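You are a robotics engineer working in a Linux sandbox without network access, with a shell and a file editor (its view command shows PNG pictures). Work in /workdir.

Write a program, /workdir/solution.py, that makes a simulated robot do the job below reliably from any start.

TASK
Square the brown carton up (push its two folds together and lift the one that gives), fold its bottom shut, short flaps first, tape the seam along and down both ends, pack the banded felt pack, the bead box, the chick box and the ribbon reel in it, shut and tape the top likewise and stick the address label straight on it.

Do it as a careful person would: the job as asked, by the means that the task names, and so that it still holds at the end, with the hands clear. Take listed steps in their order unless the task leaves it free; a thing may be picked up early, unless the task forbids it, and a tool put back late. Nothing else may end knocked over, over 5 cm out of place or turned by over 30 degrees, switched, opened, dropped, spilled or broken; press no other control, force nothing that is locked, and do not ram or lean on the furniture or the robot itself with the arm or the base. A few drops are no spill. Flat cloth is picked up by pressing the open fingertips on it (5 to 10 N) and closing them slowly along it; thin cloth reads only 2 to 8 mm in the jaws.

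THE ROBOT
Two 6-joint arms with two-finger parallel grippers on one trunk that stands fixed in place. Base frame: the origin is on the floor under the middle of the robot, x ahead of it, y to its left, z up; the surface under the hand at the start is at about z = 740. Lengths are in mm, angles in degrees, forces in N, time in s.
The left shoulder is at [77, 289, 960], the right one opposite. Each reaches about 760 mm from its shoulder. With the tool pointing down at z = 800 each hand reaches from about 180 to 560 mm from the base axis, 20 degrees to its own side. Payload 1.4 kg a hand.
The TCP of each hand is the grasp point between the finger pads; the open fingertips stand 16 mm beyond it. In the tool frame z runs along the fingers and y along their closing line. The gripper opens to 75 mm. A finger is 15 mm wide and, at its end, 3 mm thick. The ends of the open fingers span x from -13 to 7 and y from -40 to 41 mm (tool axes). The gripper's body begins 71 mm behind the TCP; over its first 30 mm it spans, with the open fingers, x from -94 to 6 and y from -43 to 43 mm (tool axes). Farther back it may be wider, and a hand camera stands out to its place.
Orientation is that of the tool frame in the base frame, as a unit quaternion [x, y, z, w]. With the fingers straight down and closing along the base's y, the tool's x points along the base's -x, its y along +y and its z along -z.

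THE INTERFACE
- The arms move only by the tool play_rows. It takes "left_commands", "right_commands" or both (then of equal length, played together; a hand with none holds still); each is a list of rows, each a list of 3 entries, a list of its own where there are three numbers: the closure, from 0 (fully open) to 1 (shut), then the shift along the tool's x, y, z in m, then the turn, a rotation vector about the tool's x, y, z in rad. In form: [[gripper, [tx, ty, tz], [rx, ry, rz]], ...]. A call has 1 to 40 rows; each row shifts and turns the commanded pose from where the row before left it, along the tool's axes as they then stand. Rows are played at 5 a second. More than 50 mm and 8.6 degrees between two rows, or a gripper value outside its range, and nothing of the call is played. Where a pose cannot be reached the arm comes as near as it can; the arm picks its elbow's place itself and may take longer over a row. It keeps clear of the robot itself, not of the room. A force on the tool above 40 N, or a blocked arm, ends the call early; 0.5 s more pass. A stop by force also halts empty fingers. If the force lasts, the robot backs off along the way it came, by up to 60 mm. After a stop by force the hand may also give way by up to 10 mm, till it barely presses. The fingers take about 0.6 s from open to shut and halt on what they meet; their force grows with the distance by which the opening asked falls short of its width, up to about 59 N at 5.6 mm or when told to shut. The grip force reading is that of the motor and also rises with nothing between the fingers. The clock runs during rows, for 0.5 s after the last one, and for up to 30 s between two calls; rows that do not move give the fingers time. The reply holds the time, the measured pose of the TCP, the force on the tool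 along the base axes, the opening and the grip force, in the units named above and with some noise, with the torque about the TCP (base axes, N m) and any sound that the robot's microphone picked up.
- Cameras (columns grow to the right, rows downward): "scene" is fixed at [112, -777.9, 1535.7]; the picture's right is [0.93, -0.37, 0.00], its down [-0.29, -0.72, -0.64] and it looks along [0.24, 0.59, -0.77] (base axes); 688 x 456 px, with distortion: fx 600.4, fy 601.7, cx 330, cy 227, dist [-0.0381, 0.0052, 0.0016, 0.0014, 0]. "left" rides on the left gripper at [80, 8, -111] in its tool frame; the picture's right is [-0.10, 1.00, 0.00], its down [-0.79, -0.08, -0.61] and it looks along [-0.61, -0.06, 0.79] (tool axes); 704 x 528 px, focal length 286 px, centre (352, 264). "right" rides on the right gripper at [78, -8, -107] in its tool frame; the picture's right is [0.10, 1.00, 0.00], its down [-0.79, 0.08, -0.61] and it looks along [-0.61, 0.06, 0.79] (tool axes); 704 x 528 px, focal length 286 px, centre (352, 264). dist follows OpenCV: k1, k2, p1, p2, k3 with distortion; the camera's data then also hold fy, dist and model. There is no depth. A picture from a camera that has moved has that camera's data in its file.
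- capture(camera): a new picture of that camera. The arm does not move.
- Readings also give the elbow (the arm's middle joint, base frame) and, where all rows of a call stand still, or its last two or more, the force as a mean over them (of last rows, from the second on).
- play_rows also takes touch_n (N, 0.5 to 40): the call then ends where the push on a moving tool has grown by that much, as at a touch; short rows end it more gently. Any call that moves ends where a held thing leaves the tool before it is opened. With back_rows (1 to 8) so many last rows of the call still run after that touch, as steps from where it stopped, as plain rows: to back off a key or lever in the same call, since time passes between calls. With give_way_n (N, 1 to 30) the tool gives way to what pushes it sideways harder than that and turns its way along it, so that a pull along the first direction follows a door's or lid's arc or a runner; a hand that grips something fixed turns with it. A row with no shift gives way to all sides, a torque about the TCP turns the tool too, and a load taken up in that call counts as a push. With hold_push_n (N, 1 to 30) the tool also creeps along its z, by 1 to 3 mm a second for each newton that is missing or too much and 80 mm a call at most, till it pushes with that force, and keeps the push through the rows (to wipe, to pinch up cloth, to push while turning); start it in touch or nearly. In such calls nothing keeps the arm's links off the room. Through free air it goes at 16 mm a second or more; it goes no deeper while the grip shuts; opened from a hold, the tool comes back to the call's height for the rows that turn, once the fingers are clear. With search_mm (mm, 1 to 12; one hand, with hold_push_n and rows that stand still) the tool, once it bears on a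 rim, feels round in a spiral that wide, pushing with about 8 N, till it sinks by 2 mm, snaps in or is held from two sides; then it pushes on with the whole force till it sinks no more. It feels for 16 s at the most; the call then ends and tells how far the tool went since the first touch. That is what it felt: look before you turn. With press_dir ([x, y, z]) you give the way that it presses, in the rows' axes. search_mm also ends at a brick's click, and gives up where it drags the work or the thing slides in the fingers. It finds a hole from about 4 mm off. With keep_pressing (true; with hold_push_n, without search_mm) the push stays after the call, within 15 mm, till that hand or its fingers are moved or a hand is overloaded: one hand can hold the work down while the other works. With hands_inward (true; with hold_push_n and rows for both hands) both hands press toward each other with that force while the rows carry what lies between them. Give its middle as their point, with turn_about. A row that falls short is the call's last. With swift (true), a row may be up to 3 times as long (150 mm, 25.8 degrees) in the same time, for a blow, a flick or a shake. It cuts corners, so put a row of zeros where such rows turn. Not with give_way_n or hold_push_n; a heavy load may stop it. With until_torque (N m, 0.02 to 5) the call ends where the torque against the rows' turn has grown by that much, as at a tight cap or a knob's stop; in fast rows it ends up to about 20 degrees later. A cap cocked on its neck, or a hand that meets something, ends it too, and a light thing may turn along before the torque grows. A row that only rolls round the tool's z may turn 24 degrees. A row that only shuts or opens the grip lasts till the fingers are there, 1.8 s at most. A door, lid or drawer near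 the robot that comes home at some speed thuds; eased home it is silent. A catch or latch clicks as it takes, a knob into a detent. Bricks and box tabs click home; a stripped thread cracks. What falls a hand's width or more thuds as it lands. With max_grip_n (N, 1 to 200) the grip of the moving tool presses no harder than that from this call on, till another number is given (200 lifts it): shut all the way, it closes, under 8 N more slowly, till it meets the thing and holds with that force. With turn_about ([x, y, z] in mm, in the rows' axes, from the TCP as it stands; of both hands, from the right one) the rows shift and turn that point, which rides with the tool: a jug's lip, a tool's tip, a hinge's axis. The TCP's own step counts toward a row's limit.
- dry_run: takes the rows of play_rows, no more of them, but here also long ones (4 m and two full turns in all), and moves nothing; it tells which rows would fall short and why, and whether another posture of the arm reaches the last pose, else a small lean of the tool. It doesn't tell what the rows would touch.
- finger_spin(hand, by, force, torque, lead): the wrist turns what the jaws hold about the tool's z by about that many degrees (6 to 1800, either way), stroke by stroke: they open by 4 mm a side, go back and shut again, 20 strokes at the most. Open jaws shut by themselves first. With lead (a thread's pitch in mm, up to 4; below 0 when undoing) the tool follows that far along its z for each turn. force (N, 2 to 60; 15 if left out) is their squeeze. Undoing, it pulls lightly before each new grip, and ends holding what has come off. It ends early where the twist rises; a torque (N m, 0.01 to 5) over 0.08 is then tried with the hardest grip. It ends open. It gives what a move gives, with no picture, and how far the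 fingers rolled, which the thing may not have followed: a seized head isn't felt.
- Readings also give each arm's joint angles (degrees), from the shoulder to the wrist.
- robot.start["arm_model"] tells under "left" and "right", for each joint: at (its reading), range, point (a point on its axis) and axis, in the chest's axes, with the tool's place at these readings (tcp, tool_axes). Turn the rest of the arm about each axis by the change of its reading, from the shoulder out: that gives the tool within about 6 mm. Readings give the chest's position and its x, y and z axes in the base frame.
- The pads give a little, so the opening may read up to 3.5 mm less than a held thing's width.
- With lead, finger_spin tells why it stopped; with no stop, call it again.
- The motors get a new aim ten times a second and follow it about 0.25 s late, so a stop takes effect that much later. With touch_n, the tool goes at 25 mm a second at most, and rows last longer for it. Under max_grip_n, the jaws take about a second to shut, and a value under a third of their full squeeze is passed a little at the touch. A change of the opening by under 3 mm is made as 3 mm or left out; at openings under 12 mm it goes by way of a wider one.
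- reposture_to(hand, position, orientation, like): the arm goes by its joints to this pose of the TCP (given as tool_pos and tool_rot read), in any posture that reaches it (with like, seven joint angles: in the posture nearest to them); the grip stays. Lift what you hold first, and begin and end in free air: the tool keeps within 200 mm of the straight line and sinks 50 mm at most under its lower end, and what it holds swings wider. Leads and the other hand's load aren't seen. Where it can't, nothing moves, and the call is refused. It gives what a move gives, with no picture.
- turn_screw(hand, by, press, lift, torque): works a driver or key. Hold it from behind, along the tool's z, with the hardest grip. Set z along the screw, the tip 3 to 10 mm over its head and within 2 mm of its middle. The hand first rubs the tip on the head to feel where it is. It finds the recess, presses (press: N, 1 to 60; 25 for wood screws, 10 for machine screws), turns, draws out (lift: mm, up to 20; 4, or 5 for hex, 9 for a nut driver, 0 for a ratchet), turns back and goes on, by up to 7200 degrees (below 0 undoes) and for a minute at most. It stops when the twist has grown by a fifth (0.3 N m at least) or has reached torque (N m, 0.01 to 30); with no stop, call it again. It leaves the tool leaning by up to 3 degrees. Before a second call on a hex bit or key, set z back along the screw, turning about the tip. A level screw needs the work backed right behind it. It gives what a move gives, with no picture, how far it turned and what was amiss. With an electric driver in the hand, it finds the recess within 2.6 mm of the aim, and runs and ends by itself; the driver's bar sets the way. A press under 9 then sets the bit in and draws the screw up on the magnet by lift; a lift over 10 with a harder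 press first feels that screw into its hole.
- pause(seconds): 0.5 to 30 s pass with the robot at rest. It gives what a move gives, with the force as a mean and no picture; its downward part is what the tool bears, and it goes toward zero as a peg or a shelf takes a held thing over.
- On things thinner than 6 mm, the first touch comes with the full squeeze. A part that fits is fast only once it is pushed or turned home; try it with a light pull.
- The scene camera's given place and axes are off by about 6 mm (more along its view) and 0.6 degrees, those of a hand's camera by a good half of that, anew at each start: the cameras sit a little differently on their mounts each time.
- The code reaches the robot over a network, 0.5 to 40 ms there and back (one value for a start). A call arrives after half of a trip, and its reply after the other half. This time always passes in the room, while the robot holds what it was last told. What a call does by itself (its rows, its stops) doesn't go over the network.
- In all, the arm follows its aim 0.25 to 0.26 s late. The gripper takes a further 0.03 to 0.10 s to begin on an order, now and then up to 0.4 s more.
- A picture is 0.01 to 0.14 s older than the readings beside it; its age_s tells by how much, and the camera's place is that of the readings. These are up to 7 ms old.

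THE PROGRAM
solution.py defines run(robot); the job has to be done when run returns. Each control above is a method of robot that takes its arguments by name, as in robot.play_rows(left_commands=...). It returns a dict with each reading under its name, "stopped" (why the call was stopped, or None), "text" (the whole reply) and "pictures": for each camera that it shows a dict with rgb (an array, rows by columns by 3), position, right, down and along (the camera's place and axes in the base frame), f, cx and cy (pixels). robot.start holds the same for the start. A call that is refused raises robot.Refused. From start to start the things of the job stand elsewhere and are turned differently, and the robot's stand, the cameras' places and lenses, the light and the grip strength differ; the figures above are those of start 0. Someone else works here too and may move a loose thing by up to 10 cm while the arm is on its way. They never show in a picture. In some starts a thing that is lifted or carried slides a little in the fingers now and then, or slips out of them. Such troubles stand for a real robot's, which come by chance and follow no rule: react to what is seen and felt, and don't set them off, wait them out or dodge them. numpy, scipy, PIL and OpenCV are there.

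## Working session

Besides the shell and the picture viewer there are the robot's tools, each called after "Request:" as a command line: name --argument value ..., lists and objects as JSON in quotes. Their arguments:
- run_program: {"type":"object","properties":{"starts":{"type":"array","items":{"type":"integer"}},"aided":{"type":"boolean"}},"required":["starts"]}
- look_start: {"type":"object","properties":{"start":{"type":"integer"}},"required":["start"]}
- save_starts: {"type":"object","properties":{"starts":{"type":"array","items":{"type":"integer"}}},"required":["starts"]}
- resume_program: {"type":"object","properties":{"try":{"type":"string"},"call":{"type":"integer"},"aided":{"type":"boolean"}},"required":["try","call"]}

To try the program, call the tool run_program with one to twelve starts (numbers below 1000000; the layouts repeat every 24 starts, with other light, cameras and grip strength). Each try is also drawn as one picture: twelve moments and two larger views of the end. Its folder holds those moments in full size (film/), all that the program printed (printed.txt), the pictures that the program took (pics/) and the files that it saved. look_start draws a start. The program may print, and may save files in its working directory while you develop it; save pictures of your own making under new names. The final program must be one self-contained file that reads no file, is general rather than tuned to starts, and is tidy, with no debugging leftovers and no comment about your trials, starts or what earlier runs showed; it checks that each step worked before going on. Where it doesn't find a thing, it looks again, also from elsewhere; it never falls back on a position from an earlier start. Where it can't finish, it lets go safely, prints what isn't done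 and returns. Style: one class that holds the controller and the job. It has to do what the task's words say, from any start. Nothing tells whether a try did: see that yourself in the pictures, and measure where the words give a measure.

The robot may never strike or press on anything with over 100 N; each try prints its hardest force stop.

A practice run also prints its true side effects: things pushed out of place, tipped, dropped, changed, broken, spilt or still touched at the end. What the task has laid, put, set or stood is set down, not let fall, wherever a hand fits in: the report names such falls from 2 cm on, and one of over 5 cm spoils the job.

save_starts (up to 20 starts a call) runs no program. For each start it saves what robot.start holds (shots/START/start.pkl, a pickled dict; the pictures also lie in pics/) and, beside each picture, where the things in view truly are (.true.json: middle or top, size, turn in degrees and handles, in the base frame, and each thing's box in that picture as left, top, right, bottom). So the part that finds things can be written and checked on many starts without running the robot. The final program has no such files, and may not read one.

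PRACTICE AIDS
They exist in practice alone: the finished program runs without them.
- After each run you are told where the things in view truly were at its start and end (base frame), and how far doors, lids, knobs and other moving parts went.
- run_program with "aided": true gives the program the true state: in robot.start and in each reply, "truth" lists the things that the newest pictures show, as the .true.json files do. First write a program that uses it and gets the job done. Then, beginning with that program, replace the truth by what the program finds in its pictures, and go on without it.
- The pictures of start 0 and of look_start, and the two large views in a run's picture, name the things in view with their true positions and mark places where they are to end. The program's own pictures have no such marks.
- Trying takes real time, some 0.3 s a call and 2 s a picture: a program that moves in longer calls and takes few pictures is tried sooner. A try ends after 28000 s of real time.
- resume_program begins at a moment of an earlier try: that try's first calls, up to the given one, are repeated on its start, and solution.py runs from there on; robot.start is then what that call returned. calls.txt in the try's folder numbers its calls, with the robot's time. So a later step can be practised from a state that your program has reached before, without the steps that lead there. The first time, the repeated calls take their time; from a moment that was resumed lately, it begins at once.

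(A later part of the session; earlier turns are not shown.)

View /workdir/v/a.png

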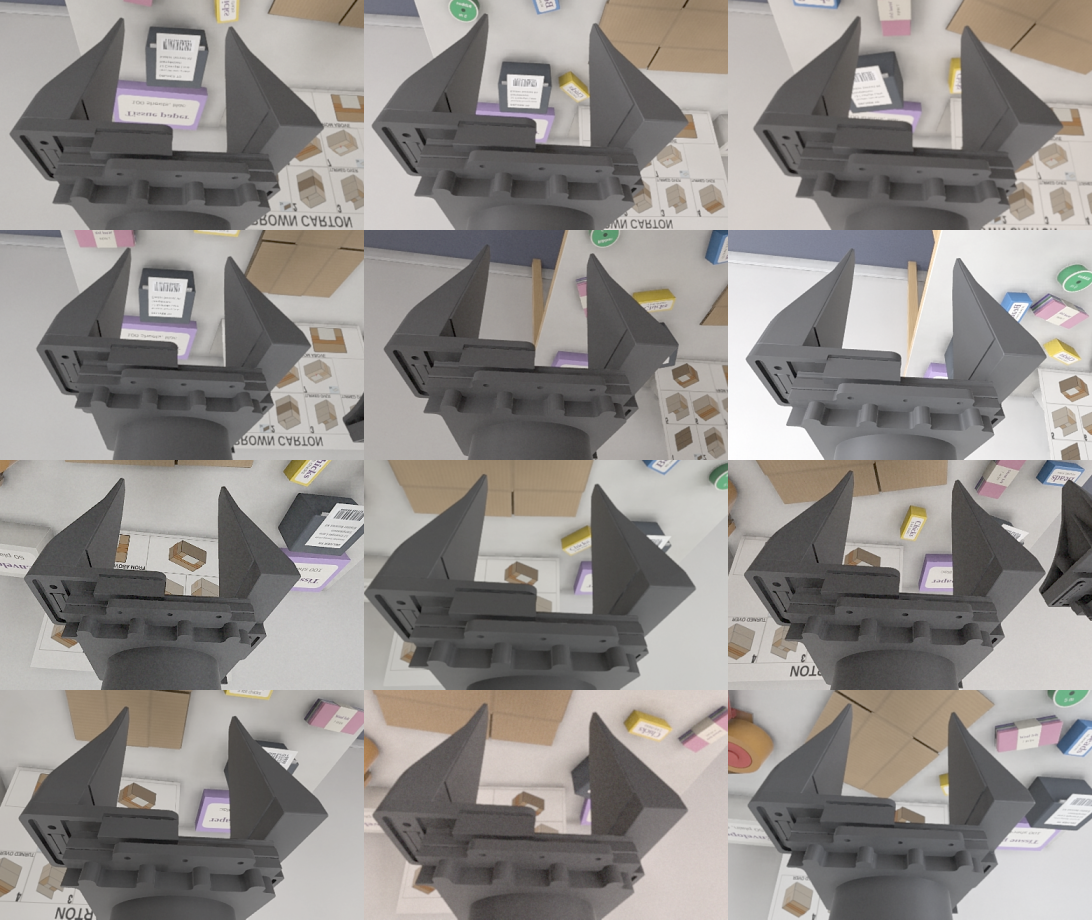

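```bash
cd /workdir
python3 - <<'EOF'
import re
s=open('/workdir/lib.py').read()
s=s.replace('''class Rig:
    def __init__(s,robot):
        s.robot=robot; s.r=robot.start; s.n=0
''','''CAL0={'left':(A(-0.52,0.84,-0.10,0.68,0.69,1.11),A(-2.13,-2.05,5.12),A(-0.30,-0.34,6.84,0.12,-0.18,-0.04)),'right':(A(0.65,0.14,0.44,-0.97,2.31,0.85),A(3.71,2.62,-2.31),A(11.12,1.28,-12.51,-0.02,-0.42,-0.07))}
CAL={h:(np.zeros(6),np.zeros(3),np.zeros(6)) for h in SIDE}
fk0,ik0=fk,ik
def fk(h,q,pts=False):
    r=fk0(h,q+CAL[h][0],pts); b=CAL[h][1]
    return (r[0]+b,r[1],[p+b for p in r[2]]) if pts else (r[0]+b,r[1])
def ik(h,p,R):
    q,m=ik0(h,p-CAL[h][1],R)
    if q is None: return q,m
    q=q-CAL[h][0]; return q,float(min((q-LO).min(),(HI-q).min(),q[2]-BEND-10))
def to_read(h,p,R):
    q,m=ik(h,p,R); return (p,R) if q is None else fk0(h,q)
class Rig:
    def __init__(s,robot,cal=CAL0):
        s.robot=robot; s.r=robot.start; s.n=0; CAL.update(cal or {})
''')
s=s.replace("def pose(s,h): return np.array(s.r[h+'_tool_pos'],float),Rot.from_quat(s.r[h+'_tool_rot']).as_matrix()","def pose(s,h): return fk(h,s.q(h))")
s=s.replace('''                p,R=s.cmd[h]; rows=[]
                for p1,R1,g in tr[h][a:a+40]:
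                    rows.append([float(g),(R.T@(p1-p)/1000).tolist(),Rot.from_matrix(R.T@R1).as_rotvec().tolist()]); p,R=p1,R1
                cmds[h+'_commands']=rows; s.cmd[h]=(p,R); s.grip[h]=g''','''                p,R=to_read(h,*s.cmd[h]); rows=[]
                for p2,R2,g in tr[h][a:a+40]:
                    p1,R1=to_read(h,p2,R2)
                    rows.append([float(g),(R.T@(p1-p)/1000).tolist(),Rot.from_matrix(R.T@R1).as_rotvec().tolist()]); p,R=p1,R1
                cmds[h+'_commands']=rows; s.cmd[h]=(p2,R2); s.grip[h]=g''')
s=s.replace('''pic=r['pictures'][cam]
''','''pic=r['pictures'][cam]
        if cam in SIDE:
            p,R=fk0(cam,s.q(cam)); c,Rc=cam_of(pic); p1,R1=s.pose(cam); m=CAL[cam][2]
            pic['true']=(p1+R1@(R.T@(c-p)+m[:3]),R1@Rot.from_rotvec(np.radians(m[3:])).as_matrix()@R.T@Rc)
''')
s=s.replace("def cam_of(pic):\n","def cam_of(pic):\n    if 'true' in pic: return pic['true']\n")
s=s.replace("s.r['stopped'] or '',*[","(s.r['stopped'] or '')[:400 if 'asked' not in (s.r['stopped'] or '') else 18],*[")
open('/workdir/lib.py','w').write(s)
EOF
grep -m1 -o "stopped in row.*" runs/007_start0/log.txt; python3 -c "
from lib import *
c=A(300,-190,740); e=rot(Z,-86)@X; n=np.cross(Z,e)
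RL=frame(-Z+e,-n); RR=frame(-Z-e*0.8+0.25*n,-n)
qs={'left':ik0('left',A(289,-49,761),RL)[0],'right':ik0('right',A(314,-481,770),RR)[0]}
CAL.update(CAL0)
for h,q in qs.items():
    p,R=fk(h,q); print(h,f1(p+R@TIP), f0(p+R@A(-94,-43*-SIDE[h],-71)))
"
```

```text
stopped in row 9 (left hand): the force on the tool changed by as much as was asked; the commanded pose now lies on the row's line, as far along as the tool got {stopped in row 9 (left hand): the force on the tool changed by as much as was asked; the commanded pose now lies on the row's line, as far along as the tool got}
left [292.1 -56.8 747.6] [374 43 779]
right [319.4 -469.4 750.4] [402 -559 804]
```

```bash
cd /workdir; python3 - <<'EOF'
s=open('/workdir/lib.py').read()
s=s.replace('''            s.r=s.robot.play_rows(**cmds,**kw); s.note(s.r)
''','''            s.r=s.robot.play_rows(**cmds,**kw); s.note(s.r); st=s.r['stopped'] or ''
''')
s=s.replace("extra=[k for k in s.r if not k.startswith(('left_','right_','chest','left joints','right joints'))","extra=[k for k in s.r if not k.startswith(('left_','right_','chest','left joints','right joints','stopped'))")
s=s.replace('''                for h in tr: s.cmd[h]=s.pose(h)
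''','''                for h in tr:
                    if "row's line" in st:
                        k=a+int(re.search(r'row (\\d+)',st).group(1))-1; P=[start[h]]+tr[h]; p=s.pose(h)[0]; best=None
                        for i in range(max(0,k-3),min(k+1,len(P)-1)):
                            d=P[i+1][0]-P[i][0]; t=np.clip((p-P[i][0])@d/max(d@d,1e-9),0,1) if d@d>1e-6 else 1.; x=P[i][0]+t*d
                            if best is None or np.linalg.norm(x-p)<=best[0]: best=(np.linalg.norm(x-p),x,P[i+1][1])
                        s.cmd[h]=best[1:]
                    else: s.cmd[h]=s.pose(h)
''')
s=s.replace("        N=len(next(iter(tr.values())))\n","        N=len(next(iter(tr.values()))); start=dict(s.cmd)\n")
s=s.replace("import numpy as np, cv2, pickle, time","import numpy as np, cv2, pickle, time, re")
s=s.replace("""return ' '.join('%s:%.0f'%(''.join(w[0] for w in n.split()[2:]),t['now']) for n,t in sorted(s.truth.items()) if 'now' in t)+' | '+str({k:v for k,v in s.truth.get('brown carton',{}).items() if k in('centre','yaw','tilt')})""",
"""t0=s.truth.get('brown carton',{})
        return '        '+' '.join('%s:%.0f'%(''.join(w[0] for w in n.split()[2:]),t['now']) for n,t in sorted(s.truth.items()) if 'now' in t and (abs(t['now'])>0.6) and 'back wall' not in n)+' | %s yaw %s tilt %s'%(f0(t0.get('centre',[])),t0.get('yaw'),t0.get('tilt'))""")
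open('/workdir/lib.py','w').write(s)
EOF
cat > solution.py <<'EOF'
import sys; sys.path.insert(0,'/workdir')
from lib import *
def run(robot):
    g=Rig(robot)
    t=g.truth['brown carton']; c=A(*t['centre']); c[2]=740; e=rot(Z,t['yaw'])@X; n=np.cross(Z,e)
    RL=frame(-Z+e*np.tan(np.radians(30)),-n)
    RR=frame(-Z-e*np.tan(np.radians(25))+0.2*n,-n)
    RR=rot(Z,0)@RR
    FT=A(-3,-37.5,16)
    L=c-110*e; Rr=c+260*e-30*n
    jgo(g,left=[at(L-10*e+Z*90,RL,g=1),at(L-10*e+Z*25,RL)],right=[at(Rr+8*e+Z*90,RR,FT,g=0),at(Rr+8*e+Z*25,RR,FT)],tag='above')
    for h,pt in (('left',TIP),('right',FT)):
        g.by(h,(0,0,-40),mm=3,touch_n=3,tag='table'); print(f1(tip(g,h,pt)))
    for k in range(3):
        g.move(left=(g.cmd['left'][0]+e*7,),right=(g.cmd['right'][0]-e*7,),mm=2,tag='push'); print(g.carton())
    g.snap('left','a0'); g.snap('right','a1')
    p0=g.cmd['right'][0]
    for k,th in enumerate([5,10,20,30,45,60,75,90]):
        a=np.radians(th); g.move(left=(None,),right=(p0+Z*150*np.sin(a)-e*150*(1-np.cos(a)),),mm=6,tag='lift%d'%th)
        print(g.carton())
        if k in(3,7): g.snap('left','s%d'%k)
EOF
```

```text
(no output)
```

Request:
run_program --starts '[0]' --aided true

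```text
start 0: the program ran to its end; ended at 26 s after 18 calls; force stops 0; side effects: post carton right is still touched; post carton left is still touched; picture: runs/009_start0/film.png
truly, at the start (base frame, mm): brown carton middle [300.0, -190.0, 742.0], turned -86.0 degrees; banded felt pack middle [349.0, 176.0, 753.0], turned -172.0 degrees; brown carton inside top [258.0, -193.0, 818.0], turned -86.0 degrees; bead box middle [233.0, 40.0, 754.0], turned -6.0 degrees; chick box middle [382.0, 21.0, 757.0], turned -13.0 degrees; ribbon reel middle [187.0, 201.0, 752.0], turned 100.0 degrees; address label middle [488.0, 105.0, 815.0], turned -90.0 degrees; brown carton left wall middle [297.0, -155.0, 748.0], turned to 2.0 degrees (shut 90.0, open 0.0); brown carton front top flap middle [386.0, -184.0, 742.0], turned to 0.0 degrees (shut 90.0, open 0.0); brown carton left top flap middle [380.0, -149.0, 748.0], turned to 0.0 degrees (shut 90.0, open 0.0); brown carton back wall middle [310.0, -340.0, 751.0], turned to 178.0 degrees (shut 90.0, open 0.0); brown carton back top flap middle [396.0, -334.0, 751.0], turned to 0.0 degrees (shut 90.0, open 0.0); brown carton left bottom flap middle [215.0, -160.0, 748.0], turned to 0.0 degrees (shut 90.0, open 0.0); brown carton front bottom flap middle [214.0, -196.0, 742.0], turned to 0.0 degrees (shut 90.0, open 0.0); brown carton back bottom flap middle [223.0, -345.0, 751.0], turned to 0.0 degrees (shut 90.0, open 0.0); brown carton right wall middle [312.0, -375.0, 744.0], turned to 2.0 degrees (shut 90.0, open 0.0)
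truly, at the end (base frame, mm): brown carton middle [320.0, -175.0, 798.0], turned -75.0 degrees; brown carton inside top [270.0, -148.0, 865.0], turned -75.0 degrees; bead box middle [233.0, 40.0, 754.0], turned -6.0 degrees; chick box middle [382.0, 21.0, 757.0], turned -13.0 degrees; ribbon reel middle [187.0, 201.0, 752.0], turned 100.0 degrees; address label middle [488.0, 105.0, 815.0], turned -90.0 degrees; brown carton right wall middle [361.0, -327.0, 895.0], turned to 2.0 degrees (shut 90.0, open 0.0); brown carton right bottom flap middle [282.0, -348.0, 896.0], turned to -0.0 degrees (shut 90.0, open 0.0); brown carton left wall middle [311.0, -143.0, 786.0], turned to 2.0 degrees (shut 90.0, open 0.0); brown carton back wall middle [352.0, -295.0, 883.0], turned to 178.0 degrees (shut 90.0, open 0.0); brown carton back bottom flap middle [269.0, -317.0, 884.0], turned to 0.0 degrees (shut 90.0, open 0.0); brown carton left top flap middle [390.0, -122.0, 785.0], turned to 0.0 degrees (shut 90.0, open 0.0); brown carton left bottom flap middle [231.0, -164.0, 787.0], turned to 0.0 degrees (shut 90.0, open 0.0); brown carton right top flap middle [441.0, -306.0, 894.0], turned to -0.0 degrees (shut 90.0, open 0.0); brown carton front top flap middle [403.0, -153.0, 797.0], turned to 0.0 degrees (shut 90.0, open 0.0); brown carton front bottom flap middle [236.0, -197.0, 799.0], turned to 0.0 degrees (shut 90.0, open 0.0)
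truly, parts that move: brown carton left wall turns from 90 (shut) to 0 (open) degrees: 2 at the start, 2 to 2 on the way, 2 at the end; brown carton front top flap turns from 90 (shut) to 0 (open) degrees: 0 at the start, 0 to 0 on the way, 0 at the end; brown carton left top flap turns from 90 (shut) to 0 (open) degrees: 0 at the start, 0 to 0 on the way, 0 at the end; brown carton back wall turns from 90 (shut) to 0 (open) degrees: 178 at the start, 178 to 178 on the way, 178 at the end; brown carton back top flap turns from 90 (shut) to 0 (open) degrees: 0 at the start, 0 to 0 on the way, 0 at the end; brown carton left bottom flap turns from 90 (shut) to 0 (open) degrees: 0 at the start, 0 to 0 on the way, 0 at the end; brown carton front bottom flap turns from 90 (shut) to 0 (open) degrees: 0 at the start, 0 to 0 on the way, 0 at the end; brown carton back bottom flap turns from 90 (shut) to 0 (open) degrees: 0 at the start, 0 to 0 on the way, 0 at the end
```

```bash
cd /workdir; cat > last.sh <<'EOF'
#!/bin/bash
ls -d /workdir/runs/*_* | sort | tail -1
EOF
chmod +x last.sh; cd $(./last.sh); cut -c1-220 log.txt; python3 ../../tile.py a 2 0.8 a0.png a1.png s3.png s7.png
```

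```text
   3.0 above L p[290 -62 781] e[1.8 0.6 2.3] 0.3° F[0 0 1] w0.0 R p[281 -433 796] e[0.3 -0.9 1.8] 0.6° F[0 1 1] w75.0 
   5.8 table L p[290 -62 757] e[1.9 0.1 17.8] 0.3° F[0 -0 1] w0.0 stopped in row 11 
[293.6 -70.2 742.8]
   8.8 table R p[282 -435 769] e[0.8 -2.3 13.9] 0.7° F[0 1 -0] w75.0 stopped in row 13 
[289.4 -462.1 739.2]
  10.1 push L p[290 -68 758] e[1.7 1.2 1.0] 0.6° F[0 1 1] w0.0 R p[281 -431 768] e[0.7 -5.2 -0.2] 1.0° F[1 -1 1] w75.0 
        lw:2 rw:2 | [300 -190 742] yaw -86.0 tilt 0
  11.5 push L p[291 -74 758] e[1.6 2.4 1.2] 0.3° F[-1 1 0] w0.0 R p[281 -426 768] e[1.1 -7.6 -0.8] 1.6° F[-1 -2 2] w75.0 
        lw:2 rw:2 | [300 -194 742] yaw -86.0 tilt 0
  12.8 push L p[291 -76 758] e[1.7 7.6 1.6] 0.7° F[-1 4 1] w0.0 R p[282 -425 767] e[2.6 -13.5 -1.1] 3.1° F[2 -3 2] w75.0 
        lw:2 rw:2 | [300 -195 742] yaw -86.0 tilt 0
  14.0 lift5 L p[291 -76 758] e[1.7 7.6 1.6] 0.7° F[0 4 3] w0.0 R p[284 -424 776] e[4.3 -13.6 -5.4] 3.5° F[-0 -4 -2] w75.0 
        lw:2 rw:2 | [301 -195 744] yaw -86.0 tilt 1
  15.1 lift10 L p[291 -76 758] e[1.7 7.6 1.6] 0.7° F[-2 4 2] w0.0 R p[285 -424 789] e[5.7 -14.5 -5.4] 3.9° F[0 -3 -0] w75.0 
        lw:2 rw:2 | [301 -195 748] yaw -86.0 tilt 3
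  16.6 lift20 L p[291 -76 758] e[1.7 7.6 1.6] 0.7° F[-1 4 3] w0.0 R p[287 -420 815] e[8.3 -17.9 -4.7] 4.9° F[0 -4 -0] w75.0 
        lw:2 rw:2 | [302 -194 756] yaw -85.0 tilt 8
  18.1 lift30 L p[291 -75 758] e[1.6 8.0 1.4] 0.8° F[0 5 5] w0.0 R p[290 -414 838] e[11.7 -23.1 -5.1] 6.5° F[0 -5 0] w75.0 
        lw:2 rw:2 | [302 -193 764] yaw -85.0 tilt 11
  20.1 lift45 L p[291 -75 758] e[1.1 8.9 0.9] 1.2° F[-1 3 -0] w0.0 R p[293 -403 870] e[16.9 -35.1 -4.6] 9.6° F[0 -5 2] w75.0 
        lw:2 rw:2 | [304 -189 774] yaw -84.0 tilt 17
  22.0 lift60 L p[291 -73 757] e[1.0 10.5 -0.1] 1.7° F[-1 5 4] w0.0 R p[303 -386 897] e[28.6 -49.5 -1.2] 14.4° F[0 -11 3] w75.0 
        lw:2 rw:2 | [308 -184 783] yaw -82.0 tilt 22
  23.9 lift75 L p[291 -73 757] e[1.0 10.5 -0.1] 1.7° F[-0 5 3] w0.0 R p[316 -372 917] e[44.3 -71.1 4.0] 21.6° F[-0 -16 6] w75.1 
        lw:2 rw:2 | [312 -180 791] yaw -80.0 tilt 27
  25.9 lift90 L p[290 -73 756] e[0.7 10.8 -0.2] 1.8° F[-0 6 4] w0.0 R p[340 -354 936] e[71.3 -92.6 17.0] 30.7° F[2 -20 12] w75.1 
        lw:2 rw:2 | [320 -175 798] yaw -75.0 tilt 31
```

View /workdir/v/a.png

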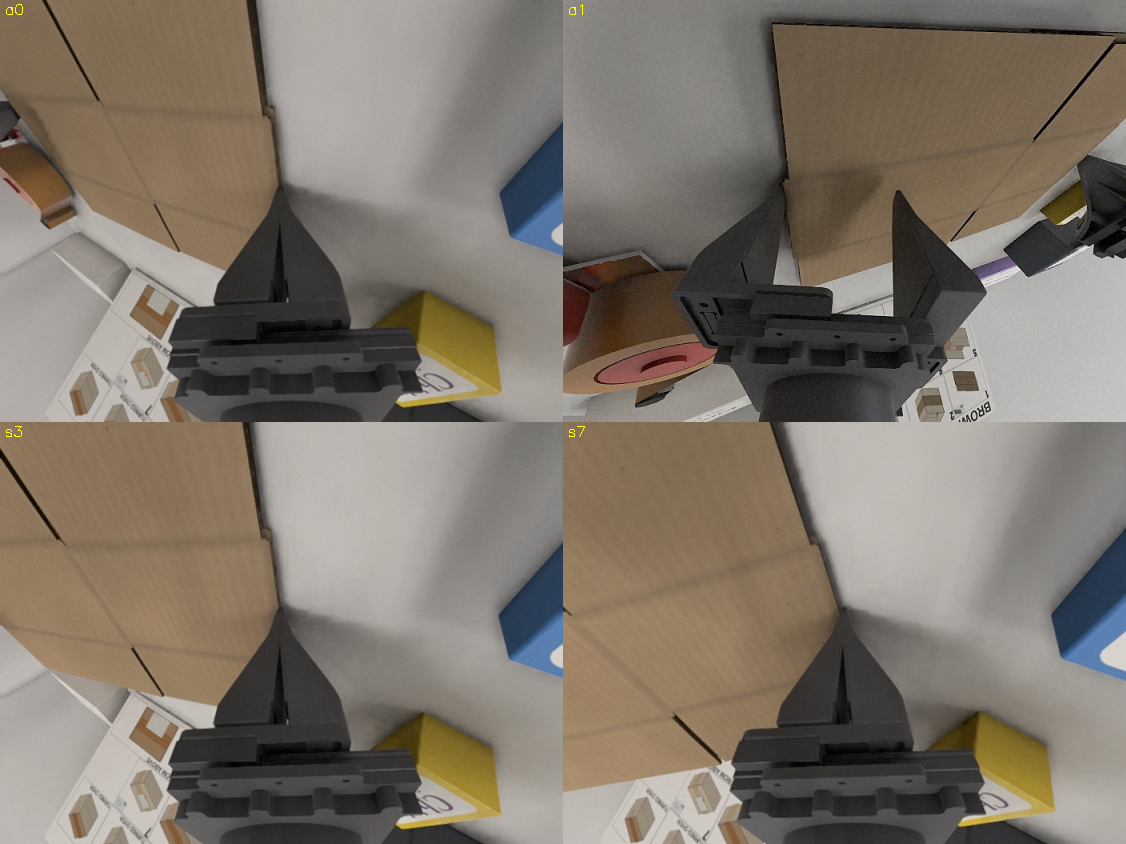

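```bash
cd /workdir; python3 - <<'EOF'
s=open('/workdir/lib.py').read()
s=s.replace("CAL={h:","CAL1={'left':(A(-1.39,0.88,0,-1.26,-0.17,-0.90),A(-13.17,-8.39,0.87),A(-3.61,-3.27,-2.15,-0.24,0.17,0.02)),'right':(A(-0.08,-0.75,0.52,-5.53,0.48,0.76),A(-21.67,1.47,-0.17),A(-4.33,0.26,6.04,-0.08,-0.05,0.06))}\nCAL={h:",1)
s=s.replace("            if s.verbose or","            for h in tr: s.raw.append((h,ik(h,*s.cmd[h])[0],s.q(h),s.r[h+'_force'],s.r[h+'_moment'],st))\n            pickle.dump(s.raw,open('raw.pk','wb'))\n            if s.verbose or")
s=s.replace("s.n=0;","s.raw=[];")
s+='''
KP=A(80,80,80,10,10,10)
def jacobian(h,q,pt=np.zeros(3)):
    p,R=fk(h,q); J=np.zeros((6,6))
    for j in range(6):
        p1,R1=fk(h,q+np.eye(6)[j]*0.01); J[:3,j]=(p1+R1@pt-p-R@pt)/1000; J[3:,j]=Rot.from_matrix(R1@R.T).as_rotvec()
    return J/np.radians(0.01)
def loaded(h,w,F,pt=TIP,M=np.zeros(3)):
    "waypoint whose command makes point pt, at pose w, push with F"
    q,m=ik(h,w[0],w[1]); return fk(h,q+np.degrees(jacobian(h,q,pt).T@np.r_[F,M]/KP))+tuple(w[2:])
'''
open('/workdir/lib.py','w').write(s)
EOF
cat > solution.py <<'EOF'
import sys; sys.path.insert(0,'/workdir')
from lib import *
def run(robot):
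    g=Rig(robot,CAL1)
    t=g.truth['brown carton']; c=A(*t['centre']); c[2]=740; e=rot(Z,t['yaw'])@X; n=np.cross(Z,e)
    RL=frame(-Z+e*1.1+0.3*n,-n)
    RR=frame(-Z-e*0.9+0.4*n,-n)
    L=c-110*e; Rr=c+260*e
    jgo(g,left=[at(L-10*e+Z*90,RL,g=1),at(L-10*e+Z*25,RL)],right=[at(Rr+10*e+Z*90,RR,g=1),at(Rr+10*e+Z*25,RR)],tag='above')
    z={}
    for h in SIDE:
        g.by(h,(0,0,-40),mm=3,touch_n=3,tag='table'); print(f1(tip(g,h))); z[h]=tip(g,h)[2]-740
    def hold(F,up,tag,back=0):
        d=unit(370*e+Z*(up-2))
        g.move(left=loaded('left',at(L-2*e+Z*z['left'],RL),F*d-Z*1),right=loaded('right',at(Rr+(2-back)*e+Z*(z['right']+up),RR),-F*d),mm=4,deg=1.5,tag=tag)
        print('   tips',f1(tip(g,'left')),f1(tip(g,'right')),g.carton())
    g.by('right',(0,0,8))
    hold(0,7,'F0')
    g.snap('left','a0'); g.snap('right','a1')
    for F in (4,8,12,16,20): hold(F,7,'F%d'%F)
    g.snap('left','a2'); g.snap('right','a3')
    for up in (10,14,20,30): hold(20,up,'up%d'%up)
    g.snap('scene','a4')
EOF
```

```text
(no output)
```

Request:
run_program --starts '[1]' --aided true

```text
start 1: the program ran to its end; ended at 22 s after 19 calls; force stops 0; side effects: none; picture: runs/010_start1/film.png
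truly, at the start (base frame, mm): brown carton middle [433.0, -105.0, 742.0], turned -90.0 degrees; banded felt pack middle [288.0, 242.0, 753.0], turned 80.0 degrees; brown carton inside top [391.0, -105.0, 818.0], turned -90.0 degrees; bead box middle [372.0, 131.0, 754.0], turned 160.0 degrees; chick box middle [629.0, 25.0, 757.0], turned 136.0 degrees; ribbon reel middle [415.0, 279.0, 752.0], turned 103.0 degrees; address label middle [588.0, 155.0, 815.0], turned -90.0 degrees; brown carton left bottom flap middle [351.0, -70.0, 748.0], turned to 0.0 degrees (shut 90.0, open 0.0); brown carton front bottom flap middle [347.0, -105.0, 742.0], turned to 0.0 degrees (shut 90.0, open 0.0); brown carton left wall middle [433.0, -70.0, 748.0], turned to 2.0 degrees (shut 90.0, open 0.0); brown carton back bottom flap middle [347.0, -255.0, 751.0], turned to 0.0 degrees (shut 90.0, open 0.0); brown carton back wall middle [433.0, -255.0, 751.0], turned to 178.0 degrees (shut 90.0, open 0.0); brown carton right bottom flap middle [351.0, -290.0, 744.0], turned to -0.0 degrees (shut 90.0, open 0.0); brown carton left top flap middle [515.0, -70.0, 748.0], turned to 0.0 degrees (shut 90.0, open 0.0); brown carton front top flap middle [519.0, -105.0, 742.0], turned to 0.0 degrees (shut 90.0, open 0.0); brown carton right wall middle [433.0, -290.0, 744.0], turned to 2.0 degrees (shut 90.0, open 0.0)
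truly, at the end (base frame, mm): brown carton middle [432.0, -116.0, 742.0], turned -89.0 degrees; banded felt pack middle [288.0, 242.0, 753.0], turned 80.0 degrees; brown carton inside top [390.0, -116.0, 818.0], turned -89.0 degrees; bead box middle [372.0, 131.0, 754.0], turned 160.0 degrees; chick box middle [629.0, 25.0, 757.0], turned 136.0 degrees; ribbon reel middle [415.0, 279.0, 752.0], turned 103.0 degrees; address label middle [588.0, 155.0, 815.0], turned -90.0 degrees; brown carton left wall middle [432.0, -81.0, 748.0], turned to 2.0 degrees (shut 90.0, open 0.0); brown carton back wall middle [434.0, -266.0, 751.0], turned to 178.0 degrees (shut 90.0, open 0.0); brown carton right bottom flap middle [352.0, -302.0, 744.0], turned to -0.0 degrees (shut 90.0, open 0.0); brown carton back bottom flap middle [348.0, -267.0, 751.0], turned to 0.0 degrees (shut 90.0, open 0.0); brown carton left bottom flap middle [349.0, -82.0, 748.0], turned to 0.0 degrees (shut 90.0, open 0.0); brown carton front bottom flap middle [346.0, -117.0, 742.0], turned to 0.0 degrees (shut 90.0, open 0.0); brown carton left top flap middle [514.0, -80.0, 748.0], turned to 0.0 degrees (shut 90.0, open 0.0); brown carton back top flap middle [520.0, -265.0, 751.0], turned to 0.0 degrees (shut 90.0, open 0.0); brown carton front top flap middle [519.0, -115.0, 742.0], turned to 0.0 degrees (shut 90.0, open 0.0)
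truly, parts that move: brown carton left bottom flap turns from 90 (shut) to 0 (open) degrees: 0 at the start, 0 to 0 on the way, 0 at the end; brown carton front bottom flap turns from 90 (shut) to 0 (open) degrees: 0 at the start, 0 to 0 on the way, 0 at the end; brown carton left wall turns from 90 (shut) to 0 (open) degrees: 2 at the start, 2 to 2 on the way, 2 at the end; brown carton back bottom flap turns from 90 (shut) to 0 (open) degrees: 0 at the start, 0 to 0 on the way, 0 at the end; brown carton back wall turns from 90 (shut) to 0 (open) degrees: 178 at the start, 178 to 178 on the way, 178 at the end; brown carton right bottom flap turns from 90 (shut) to 0 (open) degrees: -0 at the start, -0 to -0 on the way, -0 at the end; brown carton left top flap turns from 90 (shut) to 0 (open) degrees: 0 at the start, 0 to 0 on the way, 0 at the end; brown carton front top flap turns from 90 (shut) to 0 (open) degrees: 0 at the start, 0 to 0 on the way, 0 at the end
```

```bash
cd /workdir; cd $(./last.sh); cut -c1-220 log.txt; python3 ../../tile.py a 2 1.6 a0.png:200,100,500,330 a1.png:200,100,500,330 a2.png:200,100,500,330 a3.png:200,100,500,330
```

```text
   3.6 above L p[428 27 779] e[0.9 0.6 3.8] 0.8° F[-0 -1 0] w0.0 R p[427 -385 779] e[1.8 -0.8 3.7] 0.3° F[0 -0 1] w0.0 
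   6.6 table L p[427 26 746] e[0.0 -0.0 11.0] 0.3° F[1 0 0] w0.0 stopped in row 13 
[433.0 15.0 735.9]
   9.3 table R p[427 -386 758] e[1.8 -0.9 22.5] 0.3° F[-1 0 0] w0.0 stopped in row 11 
[434.8 -375.9 747.4]
  10.0  R p[426 -385 761] e[0.3 -0.1 -2.8] 0.6° F[0 -0 -0] w0.0 
  11.2 F0 L p[428 23 746] e[3.8 2.8 5.1] 0.6° F[-0 2 2] w0.0 R p[425 -378 764] e[-0.5 -1.8 -1.4] 0.5° F[1 -0 -0] w0.0 
   tips [434.4 12.4 736.0] [432.4 -368.8 753.0]         lw:2 rw:2 | [433 -105 742] yaw -90.0 tilt 0
  12.8 F4 L p[423 8 750] e[0.0 1.5 -0.5] 0.9° F[-0 -0 0] w0.0 R p[422 -361 771] e[1.7 -2.9 1.3] 0.7° F[-0 1 -0] w0.0 
   tips [428.6 -3.2 740.5] [428.5 -350.8 760.9]         lw:2 rw:2 | [433 -113 742] yaw -90.0 tilt 0
  14.2 F8 L p[421 -5 759] e[0.4 1.3 -1.9] 0.9° F[1 0 -1] w0.0 R p[418 -344 779] e[3.6 -3.0 3.0] 1.0° F[0 -0 -1] w0.0 
   tips [426.2 -17.4 749.9] [424.3 -332.7 768.7]         lw:2 rw:2 | [432 -116 742] yaw -89.0 tilt 0
  15.8 F12 L p[418 -17 769] e[0.9 2.3 -2.7] 0.9° F[-1 1 1] w0.0 R p[411 -327 784] e[2.5 -3.1 2.4] 1.1° F[-0 -0 0] w0.0 
   tips [422.9 -30.0 759.9] [417.1 -315.5 774.9]         lw:2 rw:2 | [432 -116 742] yaw -89.0 tilt 0
  17.3 F16 L p[411 -30 777] e[-1.8 2.1 -4.2] 1.1° F[1 -0 -1] w0.0 R p[404 -311 790] e[0.9 -2.4 1.2] 0.8° F[-2 2 0] w0.0 
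   tips [415.5 -43.2 769.2] [409.6 -298.3 781.4]         lw:2 rw:2 | [432 -116 742] yaw -89.0 tilt 0
  18.8 F20 L p[407 -42 788] e[-0.1 1.6 -3.7] 1.0° F[-1 0 -0] w0.0 R p[400 -297 799] e[1.9 -3.3 2.0] 0.6° F[0 0 1] w0.0 
   tips [411.9 -56.2 780.9] [405.0 -283.8 790.4]         lw:2 rw:2 | [432 -116 742] yaw -89.0 tilt 0
  19.6 up10 L p[407 -43 789] e[-0.5 1.8 -3.7] 1.0° F[-1 -0 0] w0.0 R p[399 -297 799] e[1.0 -2.9 -0.2] 0.5° F[-0 0 0] w0.0 
   tips [411.7 -56.3 781.8] [404.1 -283.6 790.7]         lw:2 rw:2 | [432 -116 742] yaw -89.0 tilt 0
  20.3 up14 L p[407 -44 791] e[-1.2 0.7 -3.2] 0.7° F[-1 0 1] w0.0 R p[399 -297 801] e[1.8 -2.9 -1.7] 0.4° F[-0 -0 -0] w0.0 
   tips [411.2 -57.9 783.5] [404.9 -283.9 792.4]         lw:2 rw:2 | [432 -116 742] yaw -89.0 tilt 0
  21.2 up20 L p[408 -44 791] e[-0.9 1.3 -4.2] 0.8° F[-1 1 0] w0.0 R p[398 -296 805] e[0.8 -2.0 -2.5] 0.2° F[-0 0 -1] w0.0 
   tips [412.0 -57.9 784.2] [403.9 -283.5 796.6]         lw:2 rw:2 | [432 -116 742] yaw -89.0 tilt 0
  22.3 up30 L p[408 -45 794] e[-1.0 1.3 -4.7] 0.9° F[0 1 0] w0.0 R p[399 -297 815] e[1.7 -1.2 -0.9] 0.0° F[0 0 0] w0.0 
   tips [412.6 -58.8 786.5] [404.8 -283.6 806.3]         lw:2 rw:2 | [432 -116 742] yaw -89.0 tilt 0
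```

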